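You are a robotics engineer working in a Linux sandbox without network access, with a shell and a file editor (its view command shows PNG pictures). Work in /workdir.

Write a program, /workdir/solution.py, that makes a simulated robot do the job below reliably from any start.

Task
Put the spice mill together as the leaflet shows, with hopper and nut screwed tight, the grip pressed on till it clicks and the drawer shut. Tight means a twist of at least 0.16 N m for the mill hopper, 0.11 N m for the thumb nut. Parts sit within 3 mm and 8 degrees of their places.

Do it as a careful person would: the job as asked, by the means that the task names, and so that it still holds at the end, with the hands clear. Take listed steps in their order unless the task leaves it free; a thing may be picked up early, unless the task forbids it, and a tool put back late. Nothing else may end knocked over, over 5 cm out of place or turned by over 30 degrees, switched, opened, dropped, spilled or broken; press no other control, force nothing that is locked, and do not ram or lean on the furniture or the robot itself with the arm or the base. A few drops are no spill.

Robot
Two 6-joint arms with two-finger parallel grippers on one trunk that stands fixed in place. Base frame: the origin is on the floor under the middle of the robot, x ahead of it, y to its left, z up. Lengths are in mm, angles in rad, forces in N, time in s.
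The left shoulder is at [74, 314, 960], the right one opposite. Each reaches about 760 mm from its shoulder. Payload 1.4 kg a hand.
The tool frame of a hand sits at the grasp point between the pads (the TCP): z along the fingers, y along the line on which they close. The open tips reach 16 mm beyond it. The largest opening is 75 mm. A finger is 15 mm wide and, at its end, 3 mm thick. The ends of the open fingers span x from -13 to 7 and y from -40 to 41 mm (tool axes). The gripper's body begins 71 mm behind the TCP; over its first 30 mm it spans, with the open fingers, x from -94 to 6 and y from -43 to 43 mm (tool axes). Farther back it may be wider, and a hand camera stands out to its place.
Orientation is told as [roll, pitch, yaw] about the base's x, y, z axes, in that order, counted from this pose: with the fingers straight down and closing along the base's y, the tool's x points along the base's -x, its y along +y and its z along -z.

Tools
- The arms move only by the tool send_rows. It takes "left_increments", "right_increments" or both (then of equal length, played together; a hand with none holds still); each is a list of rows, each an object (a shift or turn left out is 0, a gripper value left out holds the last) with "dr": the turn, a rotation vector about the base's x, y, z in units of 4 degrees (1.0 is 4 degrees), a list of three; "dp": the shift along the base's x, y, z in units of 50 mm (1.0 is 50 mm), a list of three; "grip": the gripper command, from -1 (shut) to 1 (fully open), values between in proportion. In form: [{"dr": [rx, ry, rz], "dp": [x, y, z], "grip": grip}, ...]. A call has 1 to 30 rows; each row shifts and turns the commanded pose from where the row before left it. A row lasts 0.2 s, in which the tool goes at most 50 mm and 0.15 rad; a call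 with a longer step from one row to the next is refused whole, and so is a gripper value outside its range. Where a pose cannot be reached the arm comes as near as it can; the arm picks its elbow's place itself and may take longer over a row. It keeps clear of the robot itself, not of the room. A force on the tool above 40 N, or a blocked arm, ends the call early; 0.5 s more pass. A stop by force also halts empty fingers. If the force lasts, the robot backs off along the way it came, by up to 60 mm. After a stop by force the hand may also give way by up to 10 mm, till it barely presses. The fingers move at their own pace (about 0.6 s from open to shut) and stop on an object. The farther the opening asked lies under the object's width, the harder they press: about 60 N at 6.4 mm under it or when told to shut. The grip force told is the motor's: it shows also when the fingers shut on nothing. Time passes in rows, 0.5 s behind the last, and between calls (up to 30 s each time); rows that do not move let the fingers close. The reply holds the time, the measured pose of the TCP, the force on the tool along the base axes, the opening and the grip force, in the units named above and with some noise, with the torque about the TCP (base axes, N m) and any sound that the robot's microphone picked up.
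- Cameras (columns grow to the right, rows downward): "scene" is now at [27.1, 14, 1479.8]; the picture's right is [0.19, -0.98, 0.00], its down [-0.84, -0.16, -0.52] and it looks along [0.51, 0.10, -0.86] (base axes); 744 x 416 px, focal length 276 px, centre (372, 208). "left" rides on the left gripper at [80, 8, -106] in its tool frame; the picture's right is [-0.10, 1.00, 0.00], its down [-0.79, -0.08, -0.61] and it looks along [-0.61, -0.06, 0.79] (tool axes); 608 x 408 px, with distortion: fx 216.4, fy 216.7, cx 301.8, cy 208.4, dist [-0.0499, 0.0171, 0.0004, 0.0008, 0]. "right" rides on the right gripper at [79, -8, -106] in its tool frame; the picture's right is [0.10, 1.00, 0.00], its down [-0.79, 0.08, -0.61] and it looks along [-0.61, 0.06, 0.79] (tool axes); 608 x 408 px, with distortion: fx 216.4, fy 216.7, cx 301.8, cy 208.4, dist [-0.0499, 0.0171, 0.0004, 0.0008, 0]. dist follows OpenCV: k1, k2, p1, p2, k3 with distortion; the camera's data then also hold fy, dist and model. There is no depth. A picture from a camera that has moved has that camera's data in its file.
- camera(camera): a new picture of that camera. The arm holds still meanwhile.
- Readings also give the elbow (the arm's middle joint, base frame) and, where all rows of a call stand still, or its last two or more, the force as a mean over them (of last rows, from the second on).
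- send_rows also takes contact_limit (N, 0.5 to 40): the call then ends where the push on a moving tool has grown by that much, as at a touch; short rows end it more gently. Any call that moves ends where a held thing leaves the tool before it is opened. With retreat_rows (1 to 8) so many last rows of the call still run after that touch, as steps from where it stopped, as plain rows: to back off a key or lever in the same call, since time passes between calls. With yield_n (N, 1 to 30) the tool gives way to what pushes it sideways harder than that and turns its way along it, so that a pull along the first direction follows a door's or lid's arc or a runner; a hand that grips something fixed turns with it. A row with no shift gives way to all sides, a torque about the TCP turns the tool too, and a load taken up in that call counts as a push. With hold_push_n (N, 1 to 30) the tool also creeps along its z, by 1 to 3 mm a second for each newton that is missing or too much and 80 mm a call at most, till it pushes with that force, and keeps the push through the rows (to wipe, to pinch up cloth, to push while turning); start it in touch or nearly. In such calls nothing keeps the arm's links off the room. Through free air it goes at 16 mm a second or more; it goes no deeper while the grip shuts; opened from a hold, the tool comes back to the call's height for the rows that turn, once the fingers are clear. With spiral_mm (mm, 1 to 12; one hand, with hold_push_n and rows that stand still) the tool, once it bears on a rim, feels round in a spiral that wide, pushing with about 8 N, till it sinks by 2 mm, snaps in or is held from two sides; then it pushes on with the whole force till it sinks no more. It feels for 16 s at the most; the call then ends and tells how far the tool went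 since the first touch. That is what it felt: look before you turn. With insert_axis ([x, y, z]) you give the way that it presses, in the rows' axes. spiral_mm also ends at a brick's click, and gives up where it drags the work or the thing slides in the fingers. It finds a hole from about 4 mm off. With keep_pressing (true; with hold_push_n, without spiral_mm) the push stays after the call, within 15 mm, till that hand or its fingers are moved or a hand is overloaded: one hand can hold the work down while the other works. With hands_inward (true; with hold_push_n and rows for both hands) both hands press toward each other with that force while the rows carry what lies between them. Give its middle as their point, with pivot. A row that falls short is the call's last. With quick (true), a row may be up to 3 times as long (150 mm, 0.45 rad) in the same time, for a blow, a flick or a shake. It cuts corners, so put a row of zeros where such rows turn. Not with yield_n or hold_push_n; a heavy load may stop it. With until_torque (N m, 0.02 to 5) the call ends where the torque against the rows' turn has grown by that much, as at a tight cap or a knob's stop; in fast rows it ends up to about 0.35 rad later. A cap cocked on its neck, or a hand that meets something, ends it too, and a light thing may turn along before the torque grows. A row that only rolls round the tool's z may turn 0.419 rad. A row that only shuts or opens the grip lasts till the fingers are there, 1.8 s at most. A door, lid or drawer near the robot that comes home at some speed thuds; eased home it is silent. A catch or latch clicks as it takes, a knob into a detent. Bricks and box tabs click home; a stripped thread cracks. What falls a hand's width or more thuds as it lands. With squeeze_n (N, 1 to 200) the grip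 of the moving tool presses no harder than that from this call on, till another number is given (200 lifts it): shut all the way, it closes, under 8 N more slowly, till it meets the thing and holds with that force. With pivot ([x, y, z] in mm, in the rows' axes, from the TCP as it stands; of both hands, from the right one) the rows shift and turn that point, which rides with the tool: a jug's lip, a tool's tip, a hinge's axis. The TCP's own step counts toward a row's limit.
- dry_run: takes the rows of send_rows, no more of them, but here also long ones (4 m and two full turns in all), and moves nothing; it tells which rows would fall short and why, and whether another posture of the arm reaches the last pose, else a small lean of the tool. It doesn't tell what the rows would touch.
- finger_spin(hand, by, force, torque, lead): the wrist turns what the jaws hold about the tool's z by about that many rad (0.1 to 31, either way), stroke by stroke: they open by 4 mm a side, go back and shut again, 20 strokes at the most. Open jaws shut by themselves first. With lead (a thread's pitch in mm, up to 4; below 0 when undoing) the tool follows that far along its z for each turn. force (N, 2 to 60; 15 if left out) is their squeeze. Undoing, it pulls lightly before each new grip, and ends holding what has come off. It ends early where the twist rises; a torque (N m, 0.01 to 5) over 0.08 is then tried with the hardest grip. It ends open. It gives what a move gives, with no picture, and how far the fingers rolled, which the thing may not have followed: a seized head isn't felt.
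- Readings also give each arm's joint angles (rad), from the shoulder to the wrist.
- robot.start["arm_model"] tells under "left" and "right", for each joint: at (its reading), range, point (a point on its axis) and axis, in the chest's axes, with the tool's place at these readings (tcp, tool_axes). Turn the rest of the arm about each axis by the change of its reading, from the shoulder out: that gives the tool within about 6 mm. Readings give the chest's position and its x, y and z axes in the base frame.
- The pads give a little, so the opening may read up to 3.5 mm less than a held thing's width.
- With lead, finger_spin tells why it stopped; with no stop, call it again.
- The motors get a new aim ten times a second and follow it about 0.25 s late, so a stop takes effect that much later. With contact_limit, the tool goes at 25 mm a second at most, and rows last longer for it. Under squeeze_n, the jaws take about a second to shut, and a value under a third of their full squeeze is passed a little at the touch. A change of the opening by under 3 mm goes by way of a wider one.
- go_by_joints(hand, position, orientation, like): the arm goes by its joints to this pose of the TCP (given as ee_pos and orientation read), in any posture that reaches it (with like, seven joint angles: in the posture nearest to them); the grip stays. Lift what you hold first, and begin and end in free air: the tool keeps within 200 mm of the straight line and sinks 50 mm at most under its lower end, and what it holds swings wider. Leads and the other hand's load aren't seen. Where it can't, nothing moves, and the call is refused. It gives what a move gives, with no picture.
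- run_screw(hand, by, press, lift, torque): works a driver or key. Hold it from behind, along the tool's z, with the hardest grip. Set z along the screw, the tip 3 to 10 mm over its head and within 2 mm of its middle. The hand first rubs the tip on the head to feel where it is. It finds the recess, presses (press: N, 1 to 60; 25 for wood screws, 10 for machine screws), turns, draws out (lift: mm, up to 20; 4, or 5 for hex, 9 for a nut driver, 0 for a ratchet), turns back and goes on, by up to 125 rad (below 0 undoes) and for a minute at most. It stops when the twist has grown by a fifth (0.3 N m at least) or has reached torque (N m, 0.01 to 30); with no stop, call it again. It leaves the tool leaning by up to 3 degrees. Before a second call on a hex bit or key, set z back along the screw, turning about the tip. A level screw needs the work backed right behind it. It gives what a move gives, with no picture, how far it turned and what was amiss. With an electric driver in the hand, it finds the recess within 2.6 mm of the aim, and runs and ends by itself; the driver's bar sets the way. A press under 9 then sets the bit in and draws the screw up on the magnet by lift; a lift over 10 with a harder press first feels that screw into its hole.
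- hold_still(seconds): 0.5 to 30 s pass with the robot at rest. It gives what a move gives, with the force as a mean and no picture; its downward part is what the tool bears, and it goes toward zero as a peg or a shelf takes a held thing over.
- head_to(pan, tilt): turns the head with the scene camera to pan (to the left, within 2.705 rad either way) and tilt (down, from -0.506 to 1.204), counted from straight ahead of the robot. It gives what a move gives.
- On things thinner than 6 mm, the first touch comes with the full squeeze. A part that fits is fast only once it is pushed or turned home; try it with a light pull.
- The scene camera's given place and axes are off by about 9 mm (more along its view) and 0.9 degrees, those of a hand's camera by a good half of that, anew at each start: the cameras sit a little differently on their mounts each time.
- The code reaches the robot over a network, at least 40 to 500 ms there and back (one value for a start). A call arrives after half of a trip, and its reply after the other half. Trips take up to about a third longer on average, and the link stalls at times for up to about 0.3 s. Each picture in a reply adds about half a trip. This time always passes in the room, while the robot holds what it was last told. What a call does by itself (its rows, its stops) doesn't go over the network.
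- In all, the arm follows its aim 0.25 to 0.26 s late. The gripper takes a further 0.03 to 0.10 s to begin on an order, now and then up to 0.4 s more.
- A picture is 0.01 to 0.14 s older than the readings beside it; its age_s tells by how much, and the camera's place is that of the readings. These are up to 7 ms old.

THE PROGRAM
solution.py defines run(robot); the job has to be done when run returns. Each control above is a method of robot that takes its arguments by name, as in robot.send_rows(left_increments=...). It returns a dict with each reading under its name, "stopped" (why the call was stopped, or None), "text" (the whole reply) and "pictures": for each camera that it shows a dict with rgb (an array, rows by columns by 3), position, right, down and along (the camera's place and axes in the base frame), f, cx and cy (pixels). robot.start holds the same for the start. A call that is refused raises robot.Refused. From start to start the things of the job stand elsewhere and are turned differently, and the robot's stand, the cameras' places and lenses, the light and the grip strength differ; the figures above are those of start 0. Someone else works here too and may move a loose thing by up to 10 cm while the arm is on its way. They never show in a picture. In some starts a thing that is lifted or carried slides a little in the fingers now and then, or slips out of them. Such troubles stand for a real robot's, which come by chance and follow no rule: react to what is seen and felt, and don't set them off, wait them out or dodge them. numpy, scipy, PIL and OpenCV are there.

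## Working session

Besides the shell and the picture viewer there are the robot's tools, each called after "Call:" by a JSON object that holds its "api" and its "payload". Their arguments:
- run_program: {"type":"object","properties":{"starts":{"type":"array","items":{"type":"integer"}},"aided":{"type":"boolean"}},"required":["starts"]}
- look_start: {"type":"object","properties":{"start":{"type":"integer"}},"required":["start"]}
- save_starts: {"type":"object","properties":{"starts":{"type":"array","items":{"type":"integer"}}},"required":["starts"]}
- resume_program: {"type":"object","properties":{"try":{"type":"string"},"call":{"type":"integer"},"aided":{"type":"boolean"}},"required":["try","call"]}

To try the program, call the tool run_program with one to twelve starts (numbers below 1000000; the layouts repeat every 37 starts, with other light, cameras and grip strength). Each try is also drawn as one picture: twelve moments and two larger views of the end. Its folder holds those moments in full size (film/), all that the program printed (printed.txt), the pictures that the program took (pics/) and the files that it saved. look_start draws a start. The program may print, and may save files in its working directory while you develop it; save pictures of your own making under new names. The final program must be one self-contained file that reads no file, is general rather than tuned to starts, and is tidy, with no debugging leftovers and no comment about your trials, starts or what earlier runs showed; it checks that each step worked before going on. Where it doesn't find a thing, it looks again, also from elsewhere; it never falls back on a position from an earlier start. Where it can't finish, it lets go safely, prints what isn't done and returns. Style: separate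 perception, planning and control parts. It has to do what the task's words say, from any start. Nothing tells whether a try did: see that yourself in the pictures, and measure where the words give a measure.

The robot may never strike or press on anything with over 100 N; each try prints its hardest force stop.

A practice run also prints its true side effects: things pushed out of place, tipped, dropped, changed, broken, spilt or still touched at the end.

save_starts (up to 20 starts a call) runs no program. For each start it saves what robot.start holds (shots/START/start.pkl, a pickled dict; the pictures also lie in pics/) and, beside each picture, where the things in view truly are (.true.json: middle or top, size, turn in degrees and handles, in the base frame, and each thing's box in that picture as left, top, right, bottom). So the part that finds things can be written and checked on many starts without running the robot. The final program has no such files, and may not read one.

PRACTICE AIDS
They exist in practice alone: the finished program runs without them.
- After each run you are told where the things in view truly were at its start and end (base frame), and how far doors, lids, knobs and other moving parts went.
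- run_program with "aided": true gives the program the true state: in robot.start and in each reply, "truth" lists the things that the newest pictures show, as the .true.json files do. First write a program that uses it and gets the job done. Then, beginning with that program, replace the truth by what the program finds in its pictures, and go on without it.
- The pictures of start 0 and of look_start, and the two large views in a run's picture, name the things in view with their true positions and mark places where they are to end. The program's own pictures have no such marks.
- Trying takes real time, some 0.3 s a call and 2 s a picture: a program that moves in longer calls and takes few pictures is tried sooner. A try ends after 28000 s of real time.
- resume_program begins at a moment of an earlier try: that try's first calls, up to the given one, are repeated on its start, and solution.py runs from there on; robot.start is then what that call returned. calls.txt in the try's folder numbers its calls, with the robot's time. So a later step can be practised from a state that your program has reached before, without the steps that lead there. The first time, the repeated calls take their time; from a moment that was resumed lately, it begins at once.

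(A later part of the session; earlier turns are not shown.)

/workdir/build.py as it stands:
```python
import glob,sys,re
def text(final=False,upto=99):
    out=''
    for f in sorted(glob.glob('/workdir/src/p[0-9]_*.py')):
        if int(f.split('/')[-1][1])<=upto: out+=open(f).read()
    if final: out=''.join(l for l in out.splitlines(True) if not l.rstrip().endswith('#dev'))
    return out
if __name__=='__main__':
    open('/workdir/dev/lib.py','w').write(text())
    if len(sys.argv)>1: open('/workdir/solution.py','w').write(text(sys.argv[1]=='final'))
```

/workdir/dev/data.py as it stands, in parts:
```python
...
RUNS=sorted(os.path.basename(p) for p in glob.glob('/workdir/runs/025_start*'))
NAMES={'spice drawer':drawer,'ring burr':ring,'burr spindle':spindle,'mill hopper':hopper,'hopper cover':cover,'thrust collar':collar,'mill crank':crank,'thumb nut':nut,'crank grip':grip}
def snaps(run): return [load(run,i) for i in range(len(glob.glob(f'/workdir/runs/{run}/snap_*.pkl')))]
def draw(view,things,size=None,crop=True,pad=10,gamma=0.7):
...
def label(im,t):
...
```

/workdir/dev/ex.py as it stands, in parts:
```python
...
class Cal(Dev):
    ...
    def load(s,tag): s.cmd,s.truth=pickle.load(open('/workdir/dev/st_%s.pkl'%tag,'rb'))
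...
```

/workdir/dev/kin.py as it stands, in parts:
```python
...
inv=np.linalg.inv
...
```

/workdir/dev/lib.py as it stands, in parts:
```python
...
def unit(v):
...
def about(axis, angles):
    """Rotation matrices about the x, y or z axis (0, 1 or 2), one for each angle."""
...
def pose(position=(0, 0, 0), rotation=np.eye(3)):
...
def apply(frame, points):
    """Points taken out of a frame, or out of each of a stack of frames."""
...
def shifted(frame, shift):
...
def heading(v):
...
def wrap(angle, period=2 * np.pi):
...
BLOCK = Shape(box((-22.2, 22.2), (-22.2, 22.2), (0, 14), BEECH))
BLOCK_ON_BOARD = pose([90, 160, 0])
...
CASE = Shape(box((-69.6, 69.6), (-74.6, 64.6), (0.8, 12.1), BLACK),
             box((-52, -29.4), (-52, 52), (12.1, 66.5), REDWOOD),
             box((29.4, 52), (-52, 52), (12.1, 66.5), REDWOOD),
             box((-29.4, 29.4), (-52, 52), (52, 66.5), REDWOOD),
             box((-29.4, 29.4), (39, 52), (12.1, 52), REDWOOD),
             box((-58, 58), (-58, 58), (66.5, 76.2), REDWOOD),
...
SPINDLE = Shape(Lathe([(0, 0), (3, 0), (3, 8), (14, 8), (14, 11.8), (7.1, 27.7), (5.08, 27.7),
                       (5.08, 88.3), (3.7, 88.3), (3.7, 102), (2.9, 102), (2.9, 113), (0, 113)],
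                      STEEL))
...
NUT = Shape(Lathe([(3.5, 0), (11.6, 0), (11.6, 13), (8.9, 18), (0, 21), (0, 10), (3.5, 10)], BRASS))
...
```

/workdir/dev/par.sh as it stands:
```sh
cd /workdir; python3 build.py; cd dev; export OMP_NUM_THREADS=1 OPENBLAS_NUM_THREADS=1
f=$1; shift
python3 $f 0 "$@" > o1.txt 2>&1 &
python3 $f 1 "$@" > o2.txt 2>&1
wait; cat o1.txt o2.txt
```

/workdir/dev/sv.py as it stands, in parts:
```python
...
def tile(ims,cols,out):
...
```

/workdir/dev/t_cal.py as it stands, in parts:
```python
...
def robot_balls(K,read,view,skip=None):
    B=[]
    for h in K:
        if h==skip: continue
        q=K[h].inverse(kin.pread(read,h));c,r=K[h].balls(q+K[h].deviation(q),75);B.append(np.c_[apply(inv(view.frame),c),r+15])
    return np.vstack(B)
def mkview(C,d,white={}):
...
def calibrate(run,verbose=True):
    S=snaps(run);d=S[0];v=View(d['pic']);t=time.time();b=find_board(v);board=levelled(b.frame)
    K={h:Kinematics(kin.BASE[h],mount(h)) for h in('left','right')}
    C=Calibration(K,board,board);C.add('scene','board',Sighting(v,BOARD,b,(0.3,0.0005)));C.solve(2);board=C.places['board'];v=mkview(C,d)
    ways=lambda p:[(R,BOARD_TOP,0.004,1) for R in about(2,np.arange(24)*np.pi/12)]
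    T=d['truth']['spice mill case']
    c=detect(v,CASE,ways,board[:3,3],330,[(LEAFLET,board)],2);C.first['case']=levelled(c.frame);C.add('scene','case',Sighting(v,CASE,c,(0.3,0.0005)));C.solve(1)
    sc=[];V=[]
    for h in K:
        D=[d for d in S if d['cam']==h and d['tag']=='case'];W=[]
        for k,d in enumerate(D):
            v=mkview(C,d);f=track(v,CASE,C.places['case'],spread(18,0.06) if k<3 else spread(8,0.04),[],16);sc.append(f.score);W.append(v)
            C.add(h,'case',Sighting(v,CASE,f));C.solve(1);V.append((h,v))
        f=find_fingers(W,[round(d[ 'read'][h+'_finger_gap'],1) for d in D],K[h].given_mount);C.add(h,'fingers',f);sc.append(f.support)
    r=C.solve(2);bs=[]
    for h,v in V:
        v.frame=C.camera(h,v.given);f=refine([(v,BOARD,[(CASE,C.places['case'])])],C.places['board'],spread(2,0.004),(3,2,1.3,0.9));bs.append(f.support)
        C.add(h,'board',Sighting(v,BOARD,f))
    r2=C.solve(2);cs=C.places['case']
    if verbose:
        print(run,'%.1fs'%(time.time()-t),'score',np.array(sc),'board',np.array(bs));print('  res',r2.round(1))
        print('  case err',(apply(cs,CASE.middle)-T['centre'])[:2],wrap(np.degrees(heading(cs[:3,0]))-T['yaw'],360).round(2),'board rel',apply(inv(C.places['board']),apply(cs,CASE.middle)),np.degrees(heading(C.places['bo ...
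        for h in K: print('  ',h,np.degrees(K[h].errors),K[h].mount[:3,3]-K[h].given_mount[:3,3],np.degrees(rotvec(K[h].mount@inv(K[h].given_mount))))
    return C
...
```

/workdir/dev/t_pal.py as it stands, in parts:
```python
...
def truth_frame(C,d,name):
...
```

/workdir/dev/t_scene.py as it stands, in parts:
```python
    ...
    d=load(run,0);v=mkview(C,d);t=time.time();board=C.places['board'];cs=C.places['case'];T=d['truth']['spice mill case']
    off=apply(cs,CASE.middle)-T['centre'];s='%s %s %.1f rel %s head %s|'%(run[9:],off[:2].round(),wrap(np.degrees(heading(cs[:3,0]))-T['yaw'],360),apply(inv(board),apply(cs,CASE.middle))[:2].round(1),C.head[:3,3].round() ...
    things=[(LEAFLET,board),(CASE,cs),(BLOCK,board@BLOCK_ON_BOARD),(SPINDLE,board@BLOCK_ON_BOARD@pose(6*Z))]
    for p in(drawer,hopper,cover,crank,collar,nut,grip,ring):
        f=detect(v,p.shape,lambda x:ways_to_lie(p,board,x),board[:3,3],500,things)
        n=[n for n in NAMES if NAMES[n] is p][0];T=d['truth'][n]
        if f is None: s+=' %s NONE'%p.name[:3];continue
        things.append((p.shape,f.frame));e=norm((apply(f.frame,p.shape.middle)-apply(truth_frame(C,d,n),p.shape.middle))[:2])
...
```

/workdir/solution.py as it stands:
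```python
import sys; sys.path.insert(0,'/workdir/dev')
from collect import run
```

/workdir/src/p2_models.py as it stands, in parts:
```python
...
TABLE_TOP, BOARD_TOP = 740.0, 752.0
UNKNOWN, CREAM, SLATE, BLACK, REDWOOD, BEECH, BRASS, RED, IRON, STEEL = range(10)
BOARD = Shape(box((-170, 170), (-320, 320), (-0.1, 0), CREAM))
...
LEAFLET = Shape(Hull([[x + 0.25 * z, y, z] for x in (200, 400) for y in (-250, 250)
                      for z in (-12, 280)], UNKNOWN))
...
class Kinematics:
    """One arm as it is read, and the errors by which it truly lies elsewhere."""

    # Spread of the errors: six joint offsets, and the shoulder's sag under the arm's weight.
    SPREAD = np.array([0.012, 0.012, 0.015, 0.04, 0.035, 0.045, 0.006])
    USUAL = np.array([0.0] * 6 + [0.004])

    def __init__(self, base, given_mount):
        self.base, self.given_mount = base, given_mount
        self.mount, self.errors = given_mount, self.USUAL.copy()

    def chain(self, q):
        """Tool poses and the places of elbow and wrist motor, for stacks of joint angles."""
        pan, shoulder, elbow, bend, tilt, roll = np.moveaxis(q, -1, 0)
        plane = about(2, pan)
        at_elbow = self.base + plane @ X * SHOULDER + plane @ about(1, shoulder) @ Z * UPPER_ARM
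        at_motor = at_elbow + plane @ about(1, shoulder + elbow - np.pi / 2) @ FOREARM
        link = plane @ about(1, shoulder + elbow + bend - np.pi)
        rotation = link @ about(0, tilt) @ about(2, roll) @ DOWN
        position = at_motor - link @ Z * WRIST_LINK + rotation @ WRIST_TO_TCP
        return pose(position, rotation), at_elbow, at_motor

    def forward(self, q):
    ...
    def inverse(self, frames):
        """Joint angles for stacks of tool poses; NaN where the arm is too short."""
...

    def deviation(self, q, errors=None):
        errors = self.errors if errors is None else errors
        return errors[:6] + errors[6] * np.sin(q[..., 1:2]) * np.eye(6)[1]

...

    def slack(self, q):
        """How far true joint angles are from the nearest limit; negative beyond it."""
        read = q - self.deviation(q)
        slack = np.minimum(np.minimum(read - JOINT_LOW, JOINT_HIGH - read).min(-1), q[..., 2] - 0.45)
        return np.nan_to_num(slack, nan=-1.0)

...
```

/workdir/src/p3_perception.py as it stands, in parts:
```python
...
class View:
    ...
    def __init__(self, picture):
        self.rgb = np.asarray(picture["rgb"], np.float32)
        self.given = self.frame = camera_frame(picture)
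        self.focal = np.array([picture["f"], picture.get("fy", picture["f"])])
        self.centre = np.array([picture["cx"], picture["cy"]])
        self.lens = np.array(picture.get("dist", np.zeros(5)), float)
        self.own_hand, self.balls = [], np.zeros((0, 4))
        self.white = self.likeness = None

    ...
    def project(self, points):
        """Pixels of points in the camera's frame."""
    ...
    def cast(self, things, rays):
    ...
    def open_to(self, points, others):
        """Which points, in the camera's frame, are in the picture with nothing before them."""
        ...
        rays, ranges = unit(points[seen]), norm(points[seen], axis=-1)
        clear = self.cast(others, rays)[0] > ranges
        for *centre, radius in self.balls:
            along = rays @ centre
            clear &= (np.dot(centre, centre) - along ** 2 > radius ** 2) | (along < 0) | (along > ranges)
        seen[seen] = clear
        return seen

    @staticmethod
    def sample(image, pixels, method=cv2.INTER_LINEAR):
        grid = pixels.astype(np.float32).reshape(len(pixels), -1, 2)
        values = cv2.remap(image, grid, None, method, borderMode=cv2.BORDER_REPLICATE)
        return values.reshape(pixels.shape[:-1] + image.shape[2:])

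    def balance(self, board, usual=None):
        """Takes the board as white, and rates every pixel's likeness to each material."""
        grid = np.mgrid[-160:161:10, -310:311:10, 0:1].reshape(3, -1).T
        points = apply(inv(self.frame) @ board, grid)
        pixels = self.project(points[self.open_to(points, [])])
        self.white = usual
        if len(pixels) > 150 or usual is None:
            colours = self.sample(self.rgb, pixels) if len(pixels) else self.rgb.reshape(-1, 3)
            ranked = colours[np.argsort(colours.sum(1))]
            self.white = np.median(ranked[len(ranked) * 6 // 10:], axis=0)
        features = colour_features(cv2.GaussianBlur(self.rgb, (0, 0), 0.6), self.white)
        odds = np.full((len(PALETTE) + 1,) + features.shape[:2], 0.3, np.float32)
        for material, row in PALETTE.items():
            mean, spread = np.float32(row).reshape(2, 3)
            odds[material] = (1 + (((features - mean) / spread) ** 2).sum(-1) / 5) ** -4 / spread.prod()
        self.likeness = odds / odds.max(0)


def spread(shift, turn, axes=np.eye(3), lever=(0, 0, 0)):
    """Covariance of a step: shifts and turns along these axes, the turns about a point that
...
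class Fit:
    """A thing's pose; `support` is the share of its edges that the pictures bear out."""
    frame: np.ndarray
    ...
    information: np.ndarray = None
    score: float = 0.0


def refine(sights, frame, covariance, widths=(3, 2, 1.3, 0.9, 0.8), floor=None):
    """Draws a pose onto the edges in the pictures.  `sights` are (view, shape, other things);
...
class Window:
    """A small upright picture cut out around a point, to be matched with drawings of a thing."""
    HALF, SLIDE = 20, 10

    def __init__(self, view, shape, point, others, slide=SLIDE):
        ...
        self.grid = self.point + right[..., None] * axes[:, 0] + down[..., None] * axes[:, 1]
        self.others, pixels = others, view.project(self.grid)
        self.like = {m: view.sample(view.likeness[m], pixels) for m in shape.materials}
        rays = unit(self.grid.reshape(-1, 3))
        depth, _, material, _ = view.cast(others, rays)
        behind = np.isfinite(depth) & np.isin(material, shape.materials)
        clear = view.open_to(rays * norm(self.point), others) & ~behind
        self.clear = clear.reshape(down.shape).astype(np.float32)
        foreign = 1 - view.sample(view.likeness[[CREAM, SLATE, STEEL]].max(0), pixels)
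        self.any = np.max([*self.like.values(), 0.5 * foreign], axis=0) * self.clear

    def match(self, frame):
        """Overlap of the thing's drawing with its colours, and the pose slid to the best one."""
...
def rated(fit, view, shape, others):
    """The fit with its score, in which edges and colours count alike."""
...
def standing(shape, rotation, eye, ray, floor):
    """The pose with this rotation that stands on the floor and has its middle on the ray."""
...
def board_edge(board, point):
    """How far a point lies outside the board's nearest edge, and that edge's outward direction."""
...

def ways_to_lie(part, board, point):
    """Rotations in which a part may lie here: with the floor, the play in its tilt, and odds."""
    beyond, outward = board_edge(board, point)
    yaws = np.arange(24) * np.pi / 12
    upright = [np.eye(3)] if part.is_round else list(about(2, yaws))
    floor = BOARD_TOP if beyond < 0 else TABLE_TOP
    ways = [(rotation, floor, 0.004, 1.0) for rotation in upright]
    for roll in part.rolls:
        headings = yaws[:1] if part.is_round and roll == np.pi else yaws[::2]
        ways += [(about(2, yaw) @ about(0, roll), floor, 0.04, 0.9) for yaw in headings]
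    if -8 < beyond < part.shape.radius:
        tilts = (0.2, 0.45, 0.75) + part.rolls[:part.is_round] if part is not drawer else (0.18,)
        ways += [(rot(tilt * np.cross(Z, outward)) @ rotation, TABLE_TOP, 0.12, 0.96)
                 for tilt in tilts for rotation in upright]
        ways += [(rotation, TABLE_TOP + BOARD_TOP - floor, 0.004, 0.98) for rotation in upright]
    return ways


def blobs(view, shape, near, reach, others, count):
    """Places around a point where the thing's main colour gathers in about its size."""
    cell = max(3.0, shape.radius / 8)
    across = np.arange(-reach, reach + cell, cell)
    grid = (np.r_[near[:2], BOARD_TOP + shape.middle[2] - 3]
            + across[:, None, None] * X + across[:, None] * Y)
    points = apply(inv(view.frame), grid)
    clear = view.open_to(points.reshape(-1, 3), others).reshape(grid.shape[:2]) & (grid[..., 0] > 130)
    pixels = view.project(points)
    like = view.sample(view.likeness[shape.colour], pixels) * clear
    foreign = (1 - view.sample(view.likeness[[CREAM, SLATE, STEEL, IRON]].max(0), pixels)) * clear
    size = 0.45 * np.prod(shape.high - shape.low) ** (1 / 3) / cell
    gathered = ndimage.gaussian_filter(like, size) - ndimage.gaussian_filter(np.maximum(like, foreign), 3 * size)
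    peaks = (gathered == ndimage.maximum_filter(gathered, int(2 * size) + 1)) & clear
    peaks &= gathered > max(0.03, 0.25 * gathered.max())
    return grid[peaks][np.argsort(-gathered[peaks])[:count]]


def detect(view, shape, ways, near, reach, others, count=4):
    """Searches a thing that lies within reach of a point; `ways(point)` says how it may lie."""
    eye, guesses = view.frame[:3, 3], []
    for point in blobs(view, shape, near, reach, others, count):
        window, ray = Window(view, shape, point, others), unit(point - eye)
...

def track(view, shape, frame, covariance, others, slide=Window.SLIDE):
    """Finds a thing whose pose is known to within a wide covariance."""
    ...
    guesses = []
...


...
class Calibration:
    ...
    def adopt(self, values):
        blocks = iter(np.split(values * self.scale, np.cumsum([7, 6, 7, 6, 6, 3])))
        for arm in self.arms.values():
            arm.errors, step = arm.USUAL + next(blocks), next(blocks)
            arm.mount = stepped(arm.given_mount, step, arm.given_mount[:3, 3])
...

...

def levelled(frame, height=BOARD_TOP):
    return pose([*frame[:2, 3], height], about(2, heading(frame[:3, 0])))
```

```bash
cd /workdir; python3 - <<'E'
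s=open('src/p2_models.py').read()
a=s.index('    # Spread of the errors');b=s.index('    def chain')
s=s[:a]+'''    # Spread of the errors: six joint offsets, the shoulder's sag, and a shift of the whole arm.
    SPREAD = np.array([0.012, 0.012, 0.015, 0.04, 0.035, 0.045, 0.007, 8, 8, 8])

    def __init__(self, given_base, given_mount):
        self.given_base, self.given_mount = given_base, given_mount
        self.mount, self.errors = given_mount, np.zeros(len(self.SPREAD))

    @property
    def base(self):
        return self.given_base + self.errors[7:]

'''+s[b:]
a=s.index('    def deviation');b=s.index('    def slack')
s=s[:a]+'''    def deviation(self, q):
        return self.errors[:6] + self.errors[6] * np.sin(q[..., 1:2]) * np.eye(6)[1]

    def true_pose(self, read):
        q = self.inverse(shifted(read, self.errors[7:]))
        return self.forward(q + self.deviation(q))

    def aim_for(self, true):
        """The pose to command so that the tool truly comes to this one."""
        q = self.inverse(true)
        return shifted(self.forward(q - self.deviation(q)), -self.errors[7:])

'''+s[b:]
open('src/p2_models.py','w').write(s)
s=open('src/p3_perception.py').read()
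s=s.replace('np.cumsum([7, 6, 7, 6, 6, 3])','np.cumsum([10, 6, 10, 6, 6, 3])').replace('arm.errors, step = arm.USUAL + next(blocks), next(blocks)','arm.errors, step = next(blocks), next(blocks)')
s=s.replace('''    @staticmethod
    def sample(''','''    def free_for(self, shape, points, others):
        """Which points are open to view and not before something of this shape's colours."""
        flat = points.reshape(-1, 3)
        behind = np.isin(self.cast(others, unit(flat))[2], shape.materials)
        return (self.open_to(flat, others) & ~behind).reshape(points.shape[:-1])

    @staticmethod
    def sample(''')
s=s.replace('''        rays = unit(self.grid.reshape(-1, 3))
        depth, _, material, _ = view.cast(others, rays)
        behind = np.isfinite(depth) & np.isin(material, shape.materials)
        clear = view.open_to(rays * norm(self.point), others) & ~behind
        self.clear = clear.reshape(down.shape).astype(np.float32)
''','''        self.clear = view.free_for(shape, self.grid, others).astype(np.float32)
''').replace('self.others, pixels = others, view.project(self.grid)','pixels = view.project(self.grid)')
s=s.replace('''        self.likeness = odds / odds.max(0)
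''','''        self.likeness = like = odds / odds.max(0)
        like[BLACK], like[IRON] = np.maximum(like[[BLACK, IRON]], 0.45 * like[[IRON, BLACK]])
        self.plain = like[[CREAM, SLATE, STEEL]].max(0)
''').replace('self.white = self.likeness = None','self.white = self.likeness = self.plain = None')
s=s.replace('''        foreign = 1 - view.sample(view.likeness[[CREAM, SLATE, STEEL]].max(0), pixels)
''','''        foreign = 1 - view.sample(view.plain, pixels)
''')
a=s.index('def ways_to_lie');b=s.index('def track')
s=s[:a]+'''def ways_to_lie(part, board, point):
    """Rotations in which a part may lie here: with the floor, the play in its tilt, and odds."""
    beyond, outward = board_edge(board, point)
    yaws = np.arange(24) * np.pi / 12
    upright = [np.eye(3)] if part.is_round else list(about(2, yaws))
    floor = BOARD_TOP if beyond < 0 else TABLE_TOP
    ways = [(rotation, floor, 0.004, 1.0) for rotation in upright]
    for roll in part.rolls:
        headings = yaws[:1] if part.is_round and roll == np.pi else yaws[::2]
        ways += [(about(2, yaw) @ about(0, roll), floor, 0.04, 0.9) for yaw in headings]
    if -8 < beyond < part.shape.radius:
        tilts = (0.2, 0.45, 0.75) + part.rolls[:part.is_round] if part is not drawer else (0.18,)
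        ways += [(rot(tilt * np.cross(Z, outward)) @ rotation, TABLE_TOP, 0.12, 0.96)
                 for tilt in tilts for rotation in upright]
        ways += [(rotation, TABLE_TOP + BOARD_TOP - floor, 0.004, 0.98) for rotation in upright]
    return ways


def blobs(view, shape, region, others, count):
    """Places in a region (frame, lowest and highest x and y) where the thing's main colour
    gathers in about the thing's size."""
    frame, low, high = region
    cell, height = max(3.0, shape.radius / 8), shape.middle[2] - 3
    grid = np.mgrid[low[0]:high[0]:cell, low[1]:high[1]:cell, height:height + 1][..., 0]
    grid = apply(frame, np.moveaxis(grid, 0, -1))
    points = apply(inv(view.frame), grid)
    clear, pixels = view.free_for(shape, points, others), view.project(points)
    like = view.sample(view.likeness[shape.colour], pixels) * clear
    size = 0.4 * np.prod(shape.high - shape.low) ** (1 / 3) / cell
    gathered = ndimage.gaussian_filter(like, size) - ndimage.gaussian_filter(like, 2.5 * size)
    peaks = (gathered == ndimage.maximum_filter(gathered, int(2 * size) + 1)) & clear
    peaks &= gathered > max(0.03, 0.2 * gathered.max())
    return grid[peaks][np.argsort(-gathered[peaks])[:count]]


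def detect(view, shape, ways, region, others, count=4):
    """Searches a region for a thing; `ways(point)` says how it may lie there."""
    eye, guesses = view.frame[:3, 3], []
    for point in blobs(view, shape, region, others, count):
        window, ray = Window(view, shape, point, others), unit(point - eye)
        for rotation, floor, play, odds in ways(point):
            value, slid = window.match(standing(shape, rotation, eye, ray, floor))
            guesses.append((value * odds, standing(shape, rotation, eye, slid, floor), floor, play, odds))
    guesses.sort(key=lambda guess: -guess[0])
    best = Fit(None)
    for value, frame, floor, play, odds in guesses[:8]:
        if value > 0.7 * guesses[0][0]:
            fit = refine([(view, shape, others)], frame, spread(6, (play, play, 0.2)), floor=floor)
            fit.score, fit.floor, fit.play = odds * rated(fit, view, shape, others).score, floor, play
            best = max(best, fit, key=lambda each: each.score)
    return best


'''+s[b:]
s=s.replace('''    score: float = 0.0
''','''    score: float = 0.0
    floor: float = None
    play: float = 0.0
''')
s=s.replace('''def levelled(''','''def find_table(view, board):
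    """The lowest and highest x and y of the table top around the board, in the board's frame."""
    reach = np.arange(0, 260, 4.0)
    limits = np.zeros((2, 2))
    for axis, (end, sign) in itertools.product((0, 1), enumerate((-1, 1))):
        along, across = np.eye(3)[axis] * sign, np.eye(3)[1 - axis] * BOARD.high[1 - axis]
        strips = ((BOARD.high[axis] + reach)[:, None, None] * along
                  + np.linspace(-1, 1, 40)[:, None] * across + (TABLE_TOP - BOARD_TOP) * Z)
        pixels = view.project(apply(inv(view.frame) @ board, strips))
        grey = view.sample(np.maximum(view.plain, view.likeness[IRON]), pixels).mean(1)
        limits[end, axis] = sign * (BOARD.high[axis] + reach[np.argmin(np.r_[grey[:-1] > 0.6, 0])])
    return limits[0], np.minimum(limits[1], [LEAFLET.low[0] + 40, np.inf])


def levelled(''')
open('src/p3_perception.py','w').write(s)
E
cd dev; sed -i "s/c=detect(v,CASE,ways,board\[:3,3\],330,/C.table=find_table(v,board);c=detect(v,CASE,ways,(board,*C.table),/; s/q=K\[h\].inverse(kin.pread(read,h));c,r=K\[h\].balls(q+K\[h\].deviation(q),75)/q=K[h].inverse(K[h].true_pose(kin.pread(read,h)));c,r=K[h].balls(q,75)/" t_cal.py; sed -i "s/board\[:3,3\],500,things/(board,*C.table),things/; s/if f is None/if f.frame is None/; s/head %s|/head %s %s|/; s/C.head\[:3,3\].round())/C.head[:3,3].round(),np.r_[C.table])/" t_scene.py; bash par.sh t_scene.py
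```

```text
37 [6. 2.] 0.3 rel [46.8  0.7] head [ 3. -5.  4.] [-218. -484.  237.  576.]| dra 0.83 2 hop 0.72 3 t15/16 cov 0.84 2 cra 0.71 7 col 0.82 2 thu 0.56 314!!! gri 0.80 2 rin 0.75 3 4.1s
43 [-1. -0.] 0.0 rel [46.6  0.8] head [-3. -3. -6.] [-218. -484.  237.  576.]| dra 0.83 1 hop 0.68 1 cov 0.82 1 cra 0.55 2 col 0.76 2 t43/33 thu 0.55 201!!! gri 0.80 3 rin 0.78 1 3.0s
46 [2. 2.] -0.5 rel [ -23.5 -122.2] head [ 5. -4. -5.] [-206. -484.  237.  576.]| dra 0.85 2 hop 0.53 1 cov 0.78 3 cra 0.69 6 t0/8 col 0.80 3 thu 0.58 345 t90/0!!! gri 0.81 3 rin 0.73 3 t32/26 4.1s
48 [-0.  0.] -0.1 rel [ -40.4 -117.3] head [ -2.  -2. -10.] [-214. -480.  237.  576.]| dra 0.82 10 t0/10!!! hop 0.77 2 cov 0.81 1 cra 0.62 12!!! col 0.82 1 thu 0.75 2 gri 0.81 2 rin 0.80 3 4.7s
54 [ 4. 11.] 0.5 rel [46.6  1.2] head [ 1.  1. -6.] [-210. -484.  237.  576.]| dra 0.79 1 hop 0.73 1 cov 0.77 1 cra 0.42 377!!! col 0.75 2 thu 0.63 7 t0/180 gri 0.77 1 rin 0.77 2 4.0s
62 [5. 2.] 0.2 rel [47.2  0.2] head [ -2.  -3. -14.] [-218. -484.  237.  576.]| dra 0.85 1 hop 0.77 1 t23/22 cov 0.83 2 cra 0.67 3 t40/38 col 0.82 3 thu 0.61 310!!! gri 0.81 2 rin 0.80 2 3.6s
39 [-1. -2.] -0.4 rel [47.1 -1.4] head [-1. -5.  0.] [-222. -484.  237.  576.]| dra 0.81 10 t0/13!!! hop 0.66 1 cov 0.80 1 cra 0.52 1 col 0.78 3 thu 0.57 579!!! gri 0.78 1 rin 0.73 3 4.6s
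44 [4. 0.] 0.1 rel [46.8 -1.1] head [ -1.  -9. -13.] [-214. -344.  237.  576.]| dra 0.81 7 t0/10 hop 0.69 2 cov 0.79 2 t21/20 cra 0.64 1 col 0.77 2 t44/43 thu 0.71 2 gri 0.82 1 rin 0.71 2 3.2s
47 [-4. -3.] -0.6 rel [46.8 -0.2] head [ 5. -3. -9.] [-214. -484.  237.  576.]| dra 0.81 2 hop 0.67 2 cov 0.78 1 cra 0.48 2 col 0.81 2 thu 0.59 229 t90/0!!! gri 0.74 2 t78/78 rin 0.78 1 3.8s
51 [ 1. -3.] -0.3 rel [46.9  0.3] head [-3.  4. -6.] [-218. -484.  237.  576.]| dra 0.85 1 hop 0.74 2 cov 0.81 1 cra 0.60 1 col 0.70 2 t90/90 thu 0.63 275!!! gri 0.73 1 t78/78 rin 0.69 3 3.7s
60 [2. 3.] 0.3 rel [47.5  1.1] head [-0.  1.  1.] [-214. -484.  237.  576.]| dra 0.86 2 hop 0.78 10!!! cov 0.84 1 cra 0.71 8!!! col 0.83 2 thu 0.72 3 t0/90 gri 0.80 3 rin 0.82 2 4.9s
68 [ 9. -4.] -0.5 rel [46.8  0.7] head [ 2. -4. -3.] [-218. -488.  237.  576.]| dra 0.79 1 hop 0.70 0 cov 0.79 1 cra 0.64 3 t18/17 col 0.65 8 t0/90!!! thu 0.54 167 t0/90!!! gri 0.81 3 rin 0.76 1 3.9s
```

```bash
cd /workdir; sed -i 's/grey\[:-1\] > 0.6/grey[:-1] > 0.35/' src/p3_perception.py; python3 build.py; cd dev; cat > t_x.py <<'E'
from t_pal import *
COL=np.array([(255,0,255),(230,255,255),(170,170,170),(0,0,0),(30,50,140),(110,180,230),(0,220,255),(0,0,255),(160,80,0),(255,200,100)],np.uint8)
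ims=[]
for run in [RUNS[i] for i in(0,2,4,5,8,10)]:
    C=pickle.load(open(f'cal_{run}.pkl','rb'));d=load(run,0);v=mkview(C,d);board=C.places['board'];cs=C.places['case']
    things=[(LEAFLET,board),(CASE,cs),(BLOCK,board@BLOCK_ON_BOARD),(SPINDLE,board@BLOCK_ON_BOARD@pose(6*Z))]
    for p in(drawer,hopper,cover):
        things.append((p.shape,detect(v,p.shape,lambda x:ways_to_lie(p,board,x),(board,*C.table),things).frame))
    im=cv2.resize(COL[v.likeness.argmax(0)],None,fx=2,fy=2,interpolation=cv2.INTER_NEAREST)
    for p,c in((crank,(0,255,0)),(nut,(255,0,0))):
        for u in v.project(apply(inv(v.frame),blobs(v,p.shape,(board,*C.table),things,4))): cv2.circle(im,tuple((u*2).astype(int)),14,c,1)
    ims.append(im[240:620,300:1200])
    F=truth_frame(C,d,'thumb nut');f=rated(refine([(v,NUT,things)],F,spread(3,0.01)),v,NUT,things);print(run,f.support,f.score)
tile(ims,2,'../v/b.png')
E
OMP_NUM_THREADS=1 python3 t_x.py
```

```text
025_start37 0.8559408271794487 0.6521537326050669
025_start43 0.8326408761321936 0.6408078969042655
025_start46 0.8036264663876826 0.5378499747678486
025_start47 0.8308232254236583 0.6583514120637504
025_start54 0.8472339624343883 0.6336159887768619
025_start62 0.8499584773159548 0.6599801657799989
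```

View /workdir/v/b.png

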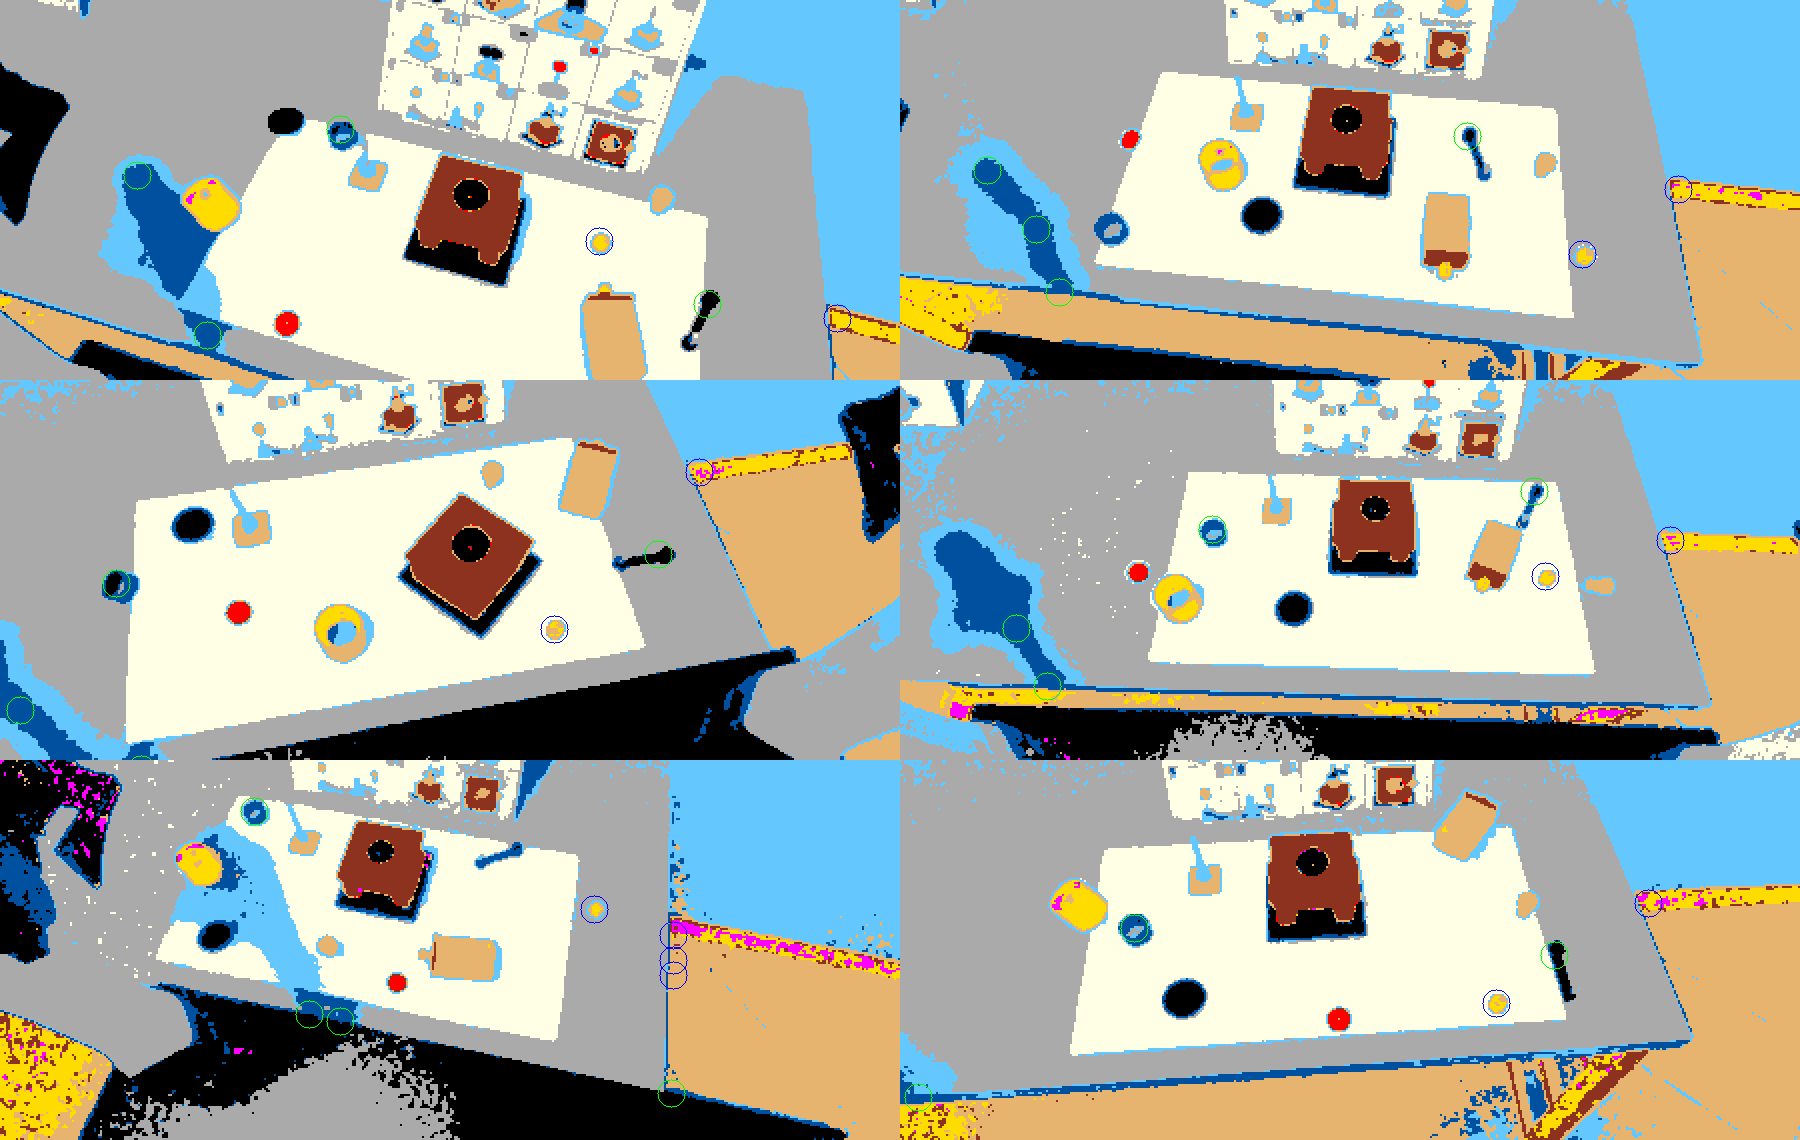

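```bash
cd /workdir; python3 - <<'E'
s=open('src/p3_perception.py').read()
s=s.replace("limits[end, axis] = sign * (BOARD.high[axis] + reach[np.argmin(np.r_[grey[:-1] > 0.35, 0])])","limits[end, axis] = sign * (BOARD.high[axis] - 24 + reach[np.argmin(np.r_[grey[:-1] > 0.35, 0])])")
s=s.replace("HALF, SLIDE = 20, 10","HALF, SLIDE = 20, 13")
s=s.replace('''        self.plain = like''','''        like[BRASS] = np.maximum(like[BRASS], 0.35 * like[BEECH])
        self.plain = like''')
a=s.index('def detect');b=s.index('def track')
s=s[:a]+'''def detect(view, shape, ways, region, others, count=5):
    """Searches a region for a thing; `ways(point)` says how it may lie there."""
    eye, guesses = view.frame[:3, 3], []
    for point in blobs(view, shape, region, others, count):
        window, ray, here = Window(view, shape, point, others), unit(point - eye), []
        for rotation, floor, play, odds in ways(point):
            value, slid = window.match(standing(shape, rotation, eye, ray, floor))
            here.append((value * odds, standing(shape, rotation, eye, slid, floor), floor, play, odds))
        here.sort(key=lambda guess: -guess[0])
        guesses += here[:5] + [guess for guess in here[5:] if guess[4] == 1][:1]
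    best = Fit(None)
    for value, frame, floor, play, odds in guesses:
        if value > 0.72 * max(guess[0] for guess in guesses):
            fit = refine([(view, shape, others)], frame, spread(6, (play, play, 0.2)), floor=floor)
            fit.score, fit.floor, fit.play = odds * rated(fit, view, shape, others).score, floor, play
            best = max(best, fit, key=lambda each: each.score)
    return best


'''+s[b:]
open('src/p3_perception.py','w').write(s)
E
cd dev; cat > t_scene.py <<'E'
from t_pal import *
ims=[]
def rep(f,C,d,n):
    p=NAMES[n];T=d['truth'][n]
    if f.frame is None: return ' %s NONE!!!'%p.name[:3]
    e=apply(f.frame,p.shape.middle)-apply(truth_frame(C,d,n),p.shape.middle);t=np.degrees(np.arccos(f.frame[2,2]))
    y='' if p.is_round else ' y%.0f'%wrap(np.degrees(heading(f.frame[:3,0]))-T['yaw'],360)
    return ' %s %.2f %.0f'%(p.name[:3],f.score,norm(e[:2]))+y+(' t%.0f/%.0f'%(t,T['tilt']) if T['tilt'] or t>3 else '')+('!!!' if norm(e[:2])>7 or abs(t-T['tilt'])>7 else '')
for run in RUNS[int(sys.argv[1])::2]:
    if len(sys.argv)>2: C=calibrate(run,False);pickle.dump(C,open(f'cal_{run}.pkl','wb'))
    C=pickle.load(open(f'cal_{run}.pkl','rb'));S=snaps(run)
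    d=S[0];v=mkview(C,d);t=time.time();board=C.places['board'];cs=C.places['case'];C.table=find_table(v,board);s=run[9:]
    fixed=[(LEAFLET,board),(CASE,cs),(BLOCK,board@BLOCK_ON_BOARD)];W={spindle:board@BLOCK_ON_BOARD@pose(6*Z)}
    for p in(drawer,hopper,cover,crank,collar,nut,grip,ring):
        f=detect(v,p.shape,lambda x:ways_to_lie(p,board,x),(board,*C.table),fixed+[(q.shape,F) for q,F in W.items()])
        s+=rep(f,C,d,[n for n in NAMES if NAMES[n] is p][0])
        if f.frame is not None: W[p]=f.frame
    print(s,'%.1fs'%(time.time()-t));s='   hand';t=time.time()
    for d in S:
        if d['tag'] not in NAMES or d['tag']=='burr spindle': continue
        p=NAMES[d['tag']];v=mkview(C,d);c=apply(inv(board),apply(W[p],p.shape.middle))[:2]
        f=detect(v,p.shape,lambda x:ways_to_lie(p,board,x),(board,np.maximum(c-130,C.table[0]),np.minimum(c+130,C.table[1])),fixed+[(q.shape,F) for q,F in W.items() if q is not p],3)
        r=rep(f,C,d,d['tag']);s+=r
        if f.frame is not None and ('!' in r or ' t' in r[4:]): ims.append(label(draw(v,[(p.shape,f.frame)],230),run[9:]+r))
    print(s,'%.1fs'%(time.time()-t))
tile(ims,8,'../v/s%s.png'%sys.argv[1])
E
bash par.sh t_scene.py; python3 -c "
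import cv2,numpy as np
cv2.imwrite('../v/a.png',np.vstack([cv2.imread('../v/s%d.png'%i) for i in(0,1)]))"
```

```text
37 dra 0.83 2 y1 hop 0.75 3 t15/16 cov 0.84 2 cra 0.71 7 y0!!! col 0.82 2 thu 0.72 1 gri 0.79 2 rin 0.75 3 5.5s
   hand rin 0.76 1 cov 0.79 1 col 0.89 2 hop 0.59 10 t0/16!!! dra 0.80 3 y1 cra 0.68 5 y-0 thu 0.85 3 gri 0.80 5 2.9s
43 dra 0.83 1 y0 hop 0.73 1 cov 0.82 1 cra 0.55 2 y0 col 0.75 2 t42/33!!! thu 0.68 3 gri 0.80 3 rin 0.78 1 3.5s
   hand rin 0.78 3 cov 0.87 1 col 0.81 2 t33/33 hop 0.81 1 dra 0.78 3 y-0 cra 0.68 5 y-0 thu 0.86 5 gri 0.85 4 2.9s
46 dra 0.85 2 y0 hop 0.63 1 cov 0.78 3 cra 0.53 892 y1 t0/8!!! col 0.80 3 thu 0.63 2 gri 0.81 3 rin 0.73 3 t32/26 6.2s
   hand rin 0.64 61 t87/0!!! cov 0.82 6 col 0.85 4 hop 0.76 3 dra 0.82 4 y0 cra NONE!!! thu 0.78 1 gri 0.83 3 2.7s
48 dra 0.82 11 y-3 t0/10!!! hop 0.79 9!!! cov 0.81 1 cra 0.62 12 y-1!!! col 0.82 1 thu 0.79 2 gri 0.81 2 rin 0.80 3 4.4s
   hand rin 0.78 5 cov 0.82 3 col 0.88 1 hop 0.78 4 dra 0.79 1 y0 t11/10 cra 0.66 1 y-0 thu 0.83 1 gri 0.82 1 3.1s
54 dra 0.80 1 y0 hop 0.75 1 cov 0.77 1 cra 0.46 554 y-37!!! col 0.75 2 thu 0.71 7 t0/180!!! gri 0.77 1 rin 0.77 2 5.8s
   hand rin 0.72 94 t46/0!!! cov 0.77 4 hop 0.79 4 gri 0.83 1 dra 0.77 2 y0 col 0.82 0 cra NONE!!! thu 0.74 1 t0/180!!! 3.3s
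62 dra 0.85 1 y-0 hop 0.79 2 t23/22 cov 0.83 2 cra 0.67 3 y-0 t40/38 col 0.82 3 thu 0.72 1 gri 0.81 2 rin 0.80 2 4.5s
   hand rin 0.78 4 cov 0.84 4 hop 0.79 5 t22/22 dra 0.84 2 y-0 col 0.89 3 cra 0.69 4 y-0 t38/38 thu 0.86 3 gri 0.86 4 3.4s
39 dra 0.81 10 y-7 t0/13!!! hop 0.72 1 cov 0.80 1 cra 0.52 1 y1 col 0.78 3 thu 0.65 1 gri 0.78 1 rin 0.73 3 4.7s
   hand rin 0.75 3 cov 0.83 1 col 0.88 3 hop 0.79 3 dra 0.81 5 y-1 t12/13 cra 0.69 2 y-0 thu 0.86 3 gri 0.84 3 3.4s
44 dra 0.82 3 y1 t11/10 hop 0.73 2 cov 0.79 2 t21/20 cra 0.64 1 y-0 col 0.77 1 t44/43 thu 0.74 2 gri 0.82 1 rin 0.71 2 5.7s
   hand rin 0.77 3 cov 0.75 4 t21/20 col 0.79 3 t40/43 cra 0.59 2 y-0 hop 0.80 3 dra 0.80 6 y0 t9/10 thu 0.84 5 gri 0.82 3 3.9s
47 dra 0.82 2 y-2 hop 0.73 2 cov 0.78 1 cra 0.48 2 y-0 col 0.82 2 thu 0.73 2 gri 0.74 2 t78/78 rin 0.78 1 4.5s
   hand rin 0.73 4 cov 0.81 1 col 0.89 4 hop 0.79 4 dra 0.75 3 y-1 cra 0.61 4 y-1 thu 0.85 4 gri 0.76 6 t78/78 3.2s
51 dra 0.86 1 y-1 hop 0.78 2 cov 0.81 1 cra 0.60 1 y-0 col 0.70 2 t90/90 thu 0.74 1 gri 0.73 1 t78/78 rin 0.69 3 3.4s
   hand rin 0.78 4 cov 0.81 4 col 0.74 5 t91/90 hop 0.78 4 dra 0.79 1 y-1 cra 0.71 3 y-0 thu 0.86 2 gri 0.75 4 t78/78 3.2s
60 dra 0.86 2 y0 hop 0.79 3 cov 0.84 1 cra 0.70 9 y-0!!! col 0.83 2 thu 0.76 3 t0/90!!! gri 0.79 3 rin 0.82 2 4.8s
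   hand rin 0.75 4 cov 0.78 4 col 0.87 1 hop 0.76 5 dra 0.75 3 y1 cra 0.68 5 y-0 thu 0.67 0 t0/90!!! gri 0.76 4 2.7s
68 dra 0.80 1 y-2 hop 0.74 0 cov 0.79 1 cra 0.63 2 y-1 t13/17 col 0.65 8 t0/90!!! thu 0.52 3 t0/90!!! gri 0.81 3 rin 0.76 1 4.7s
   hand rin 0.67 31 t86/0!!! cov 0.85 1 col 0.62 3 t90/90 hop 0.78 3 dra 0.81 4 y-0 cra 0.61 5 y-1 t16/17 thu 0.75 7 t90/90 gri 0.84 4 4.0s
```

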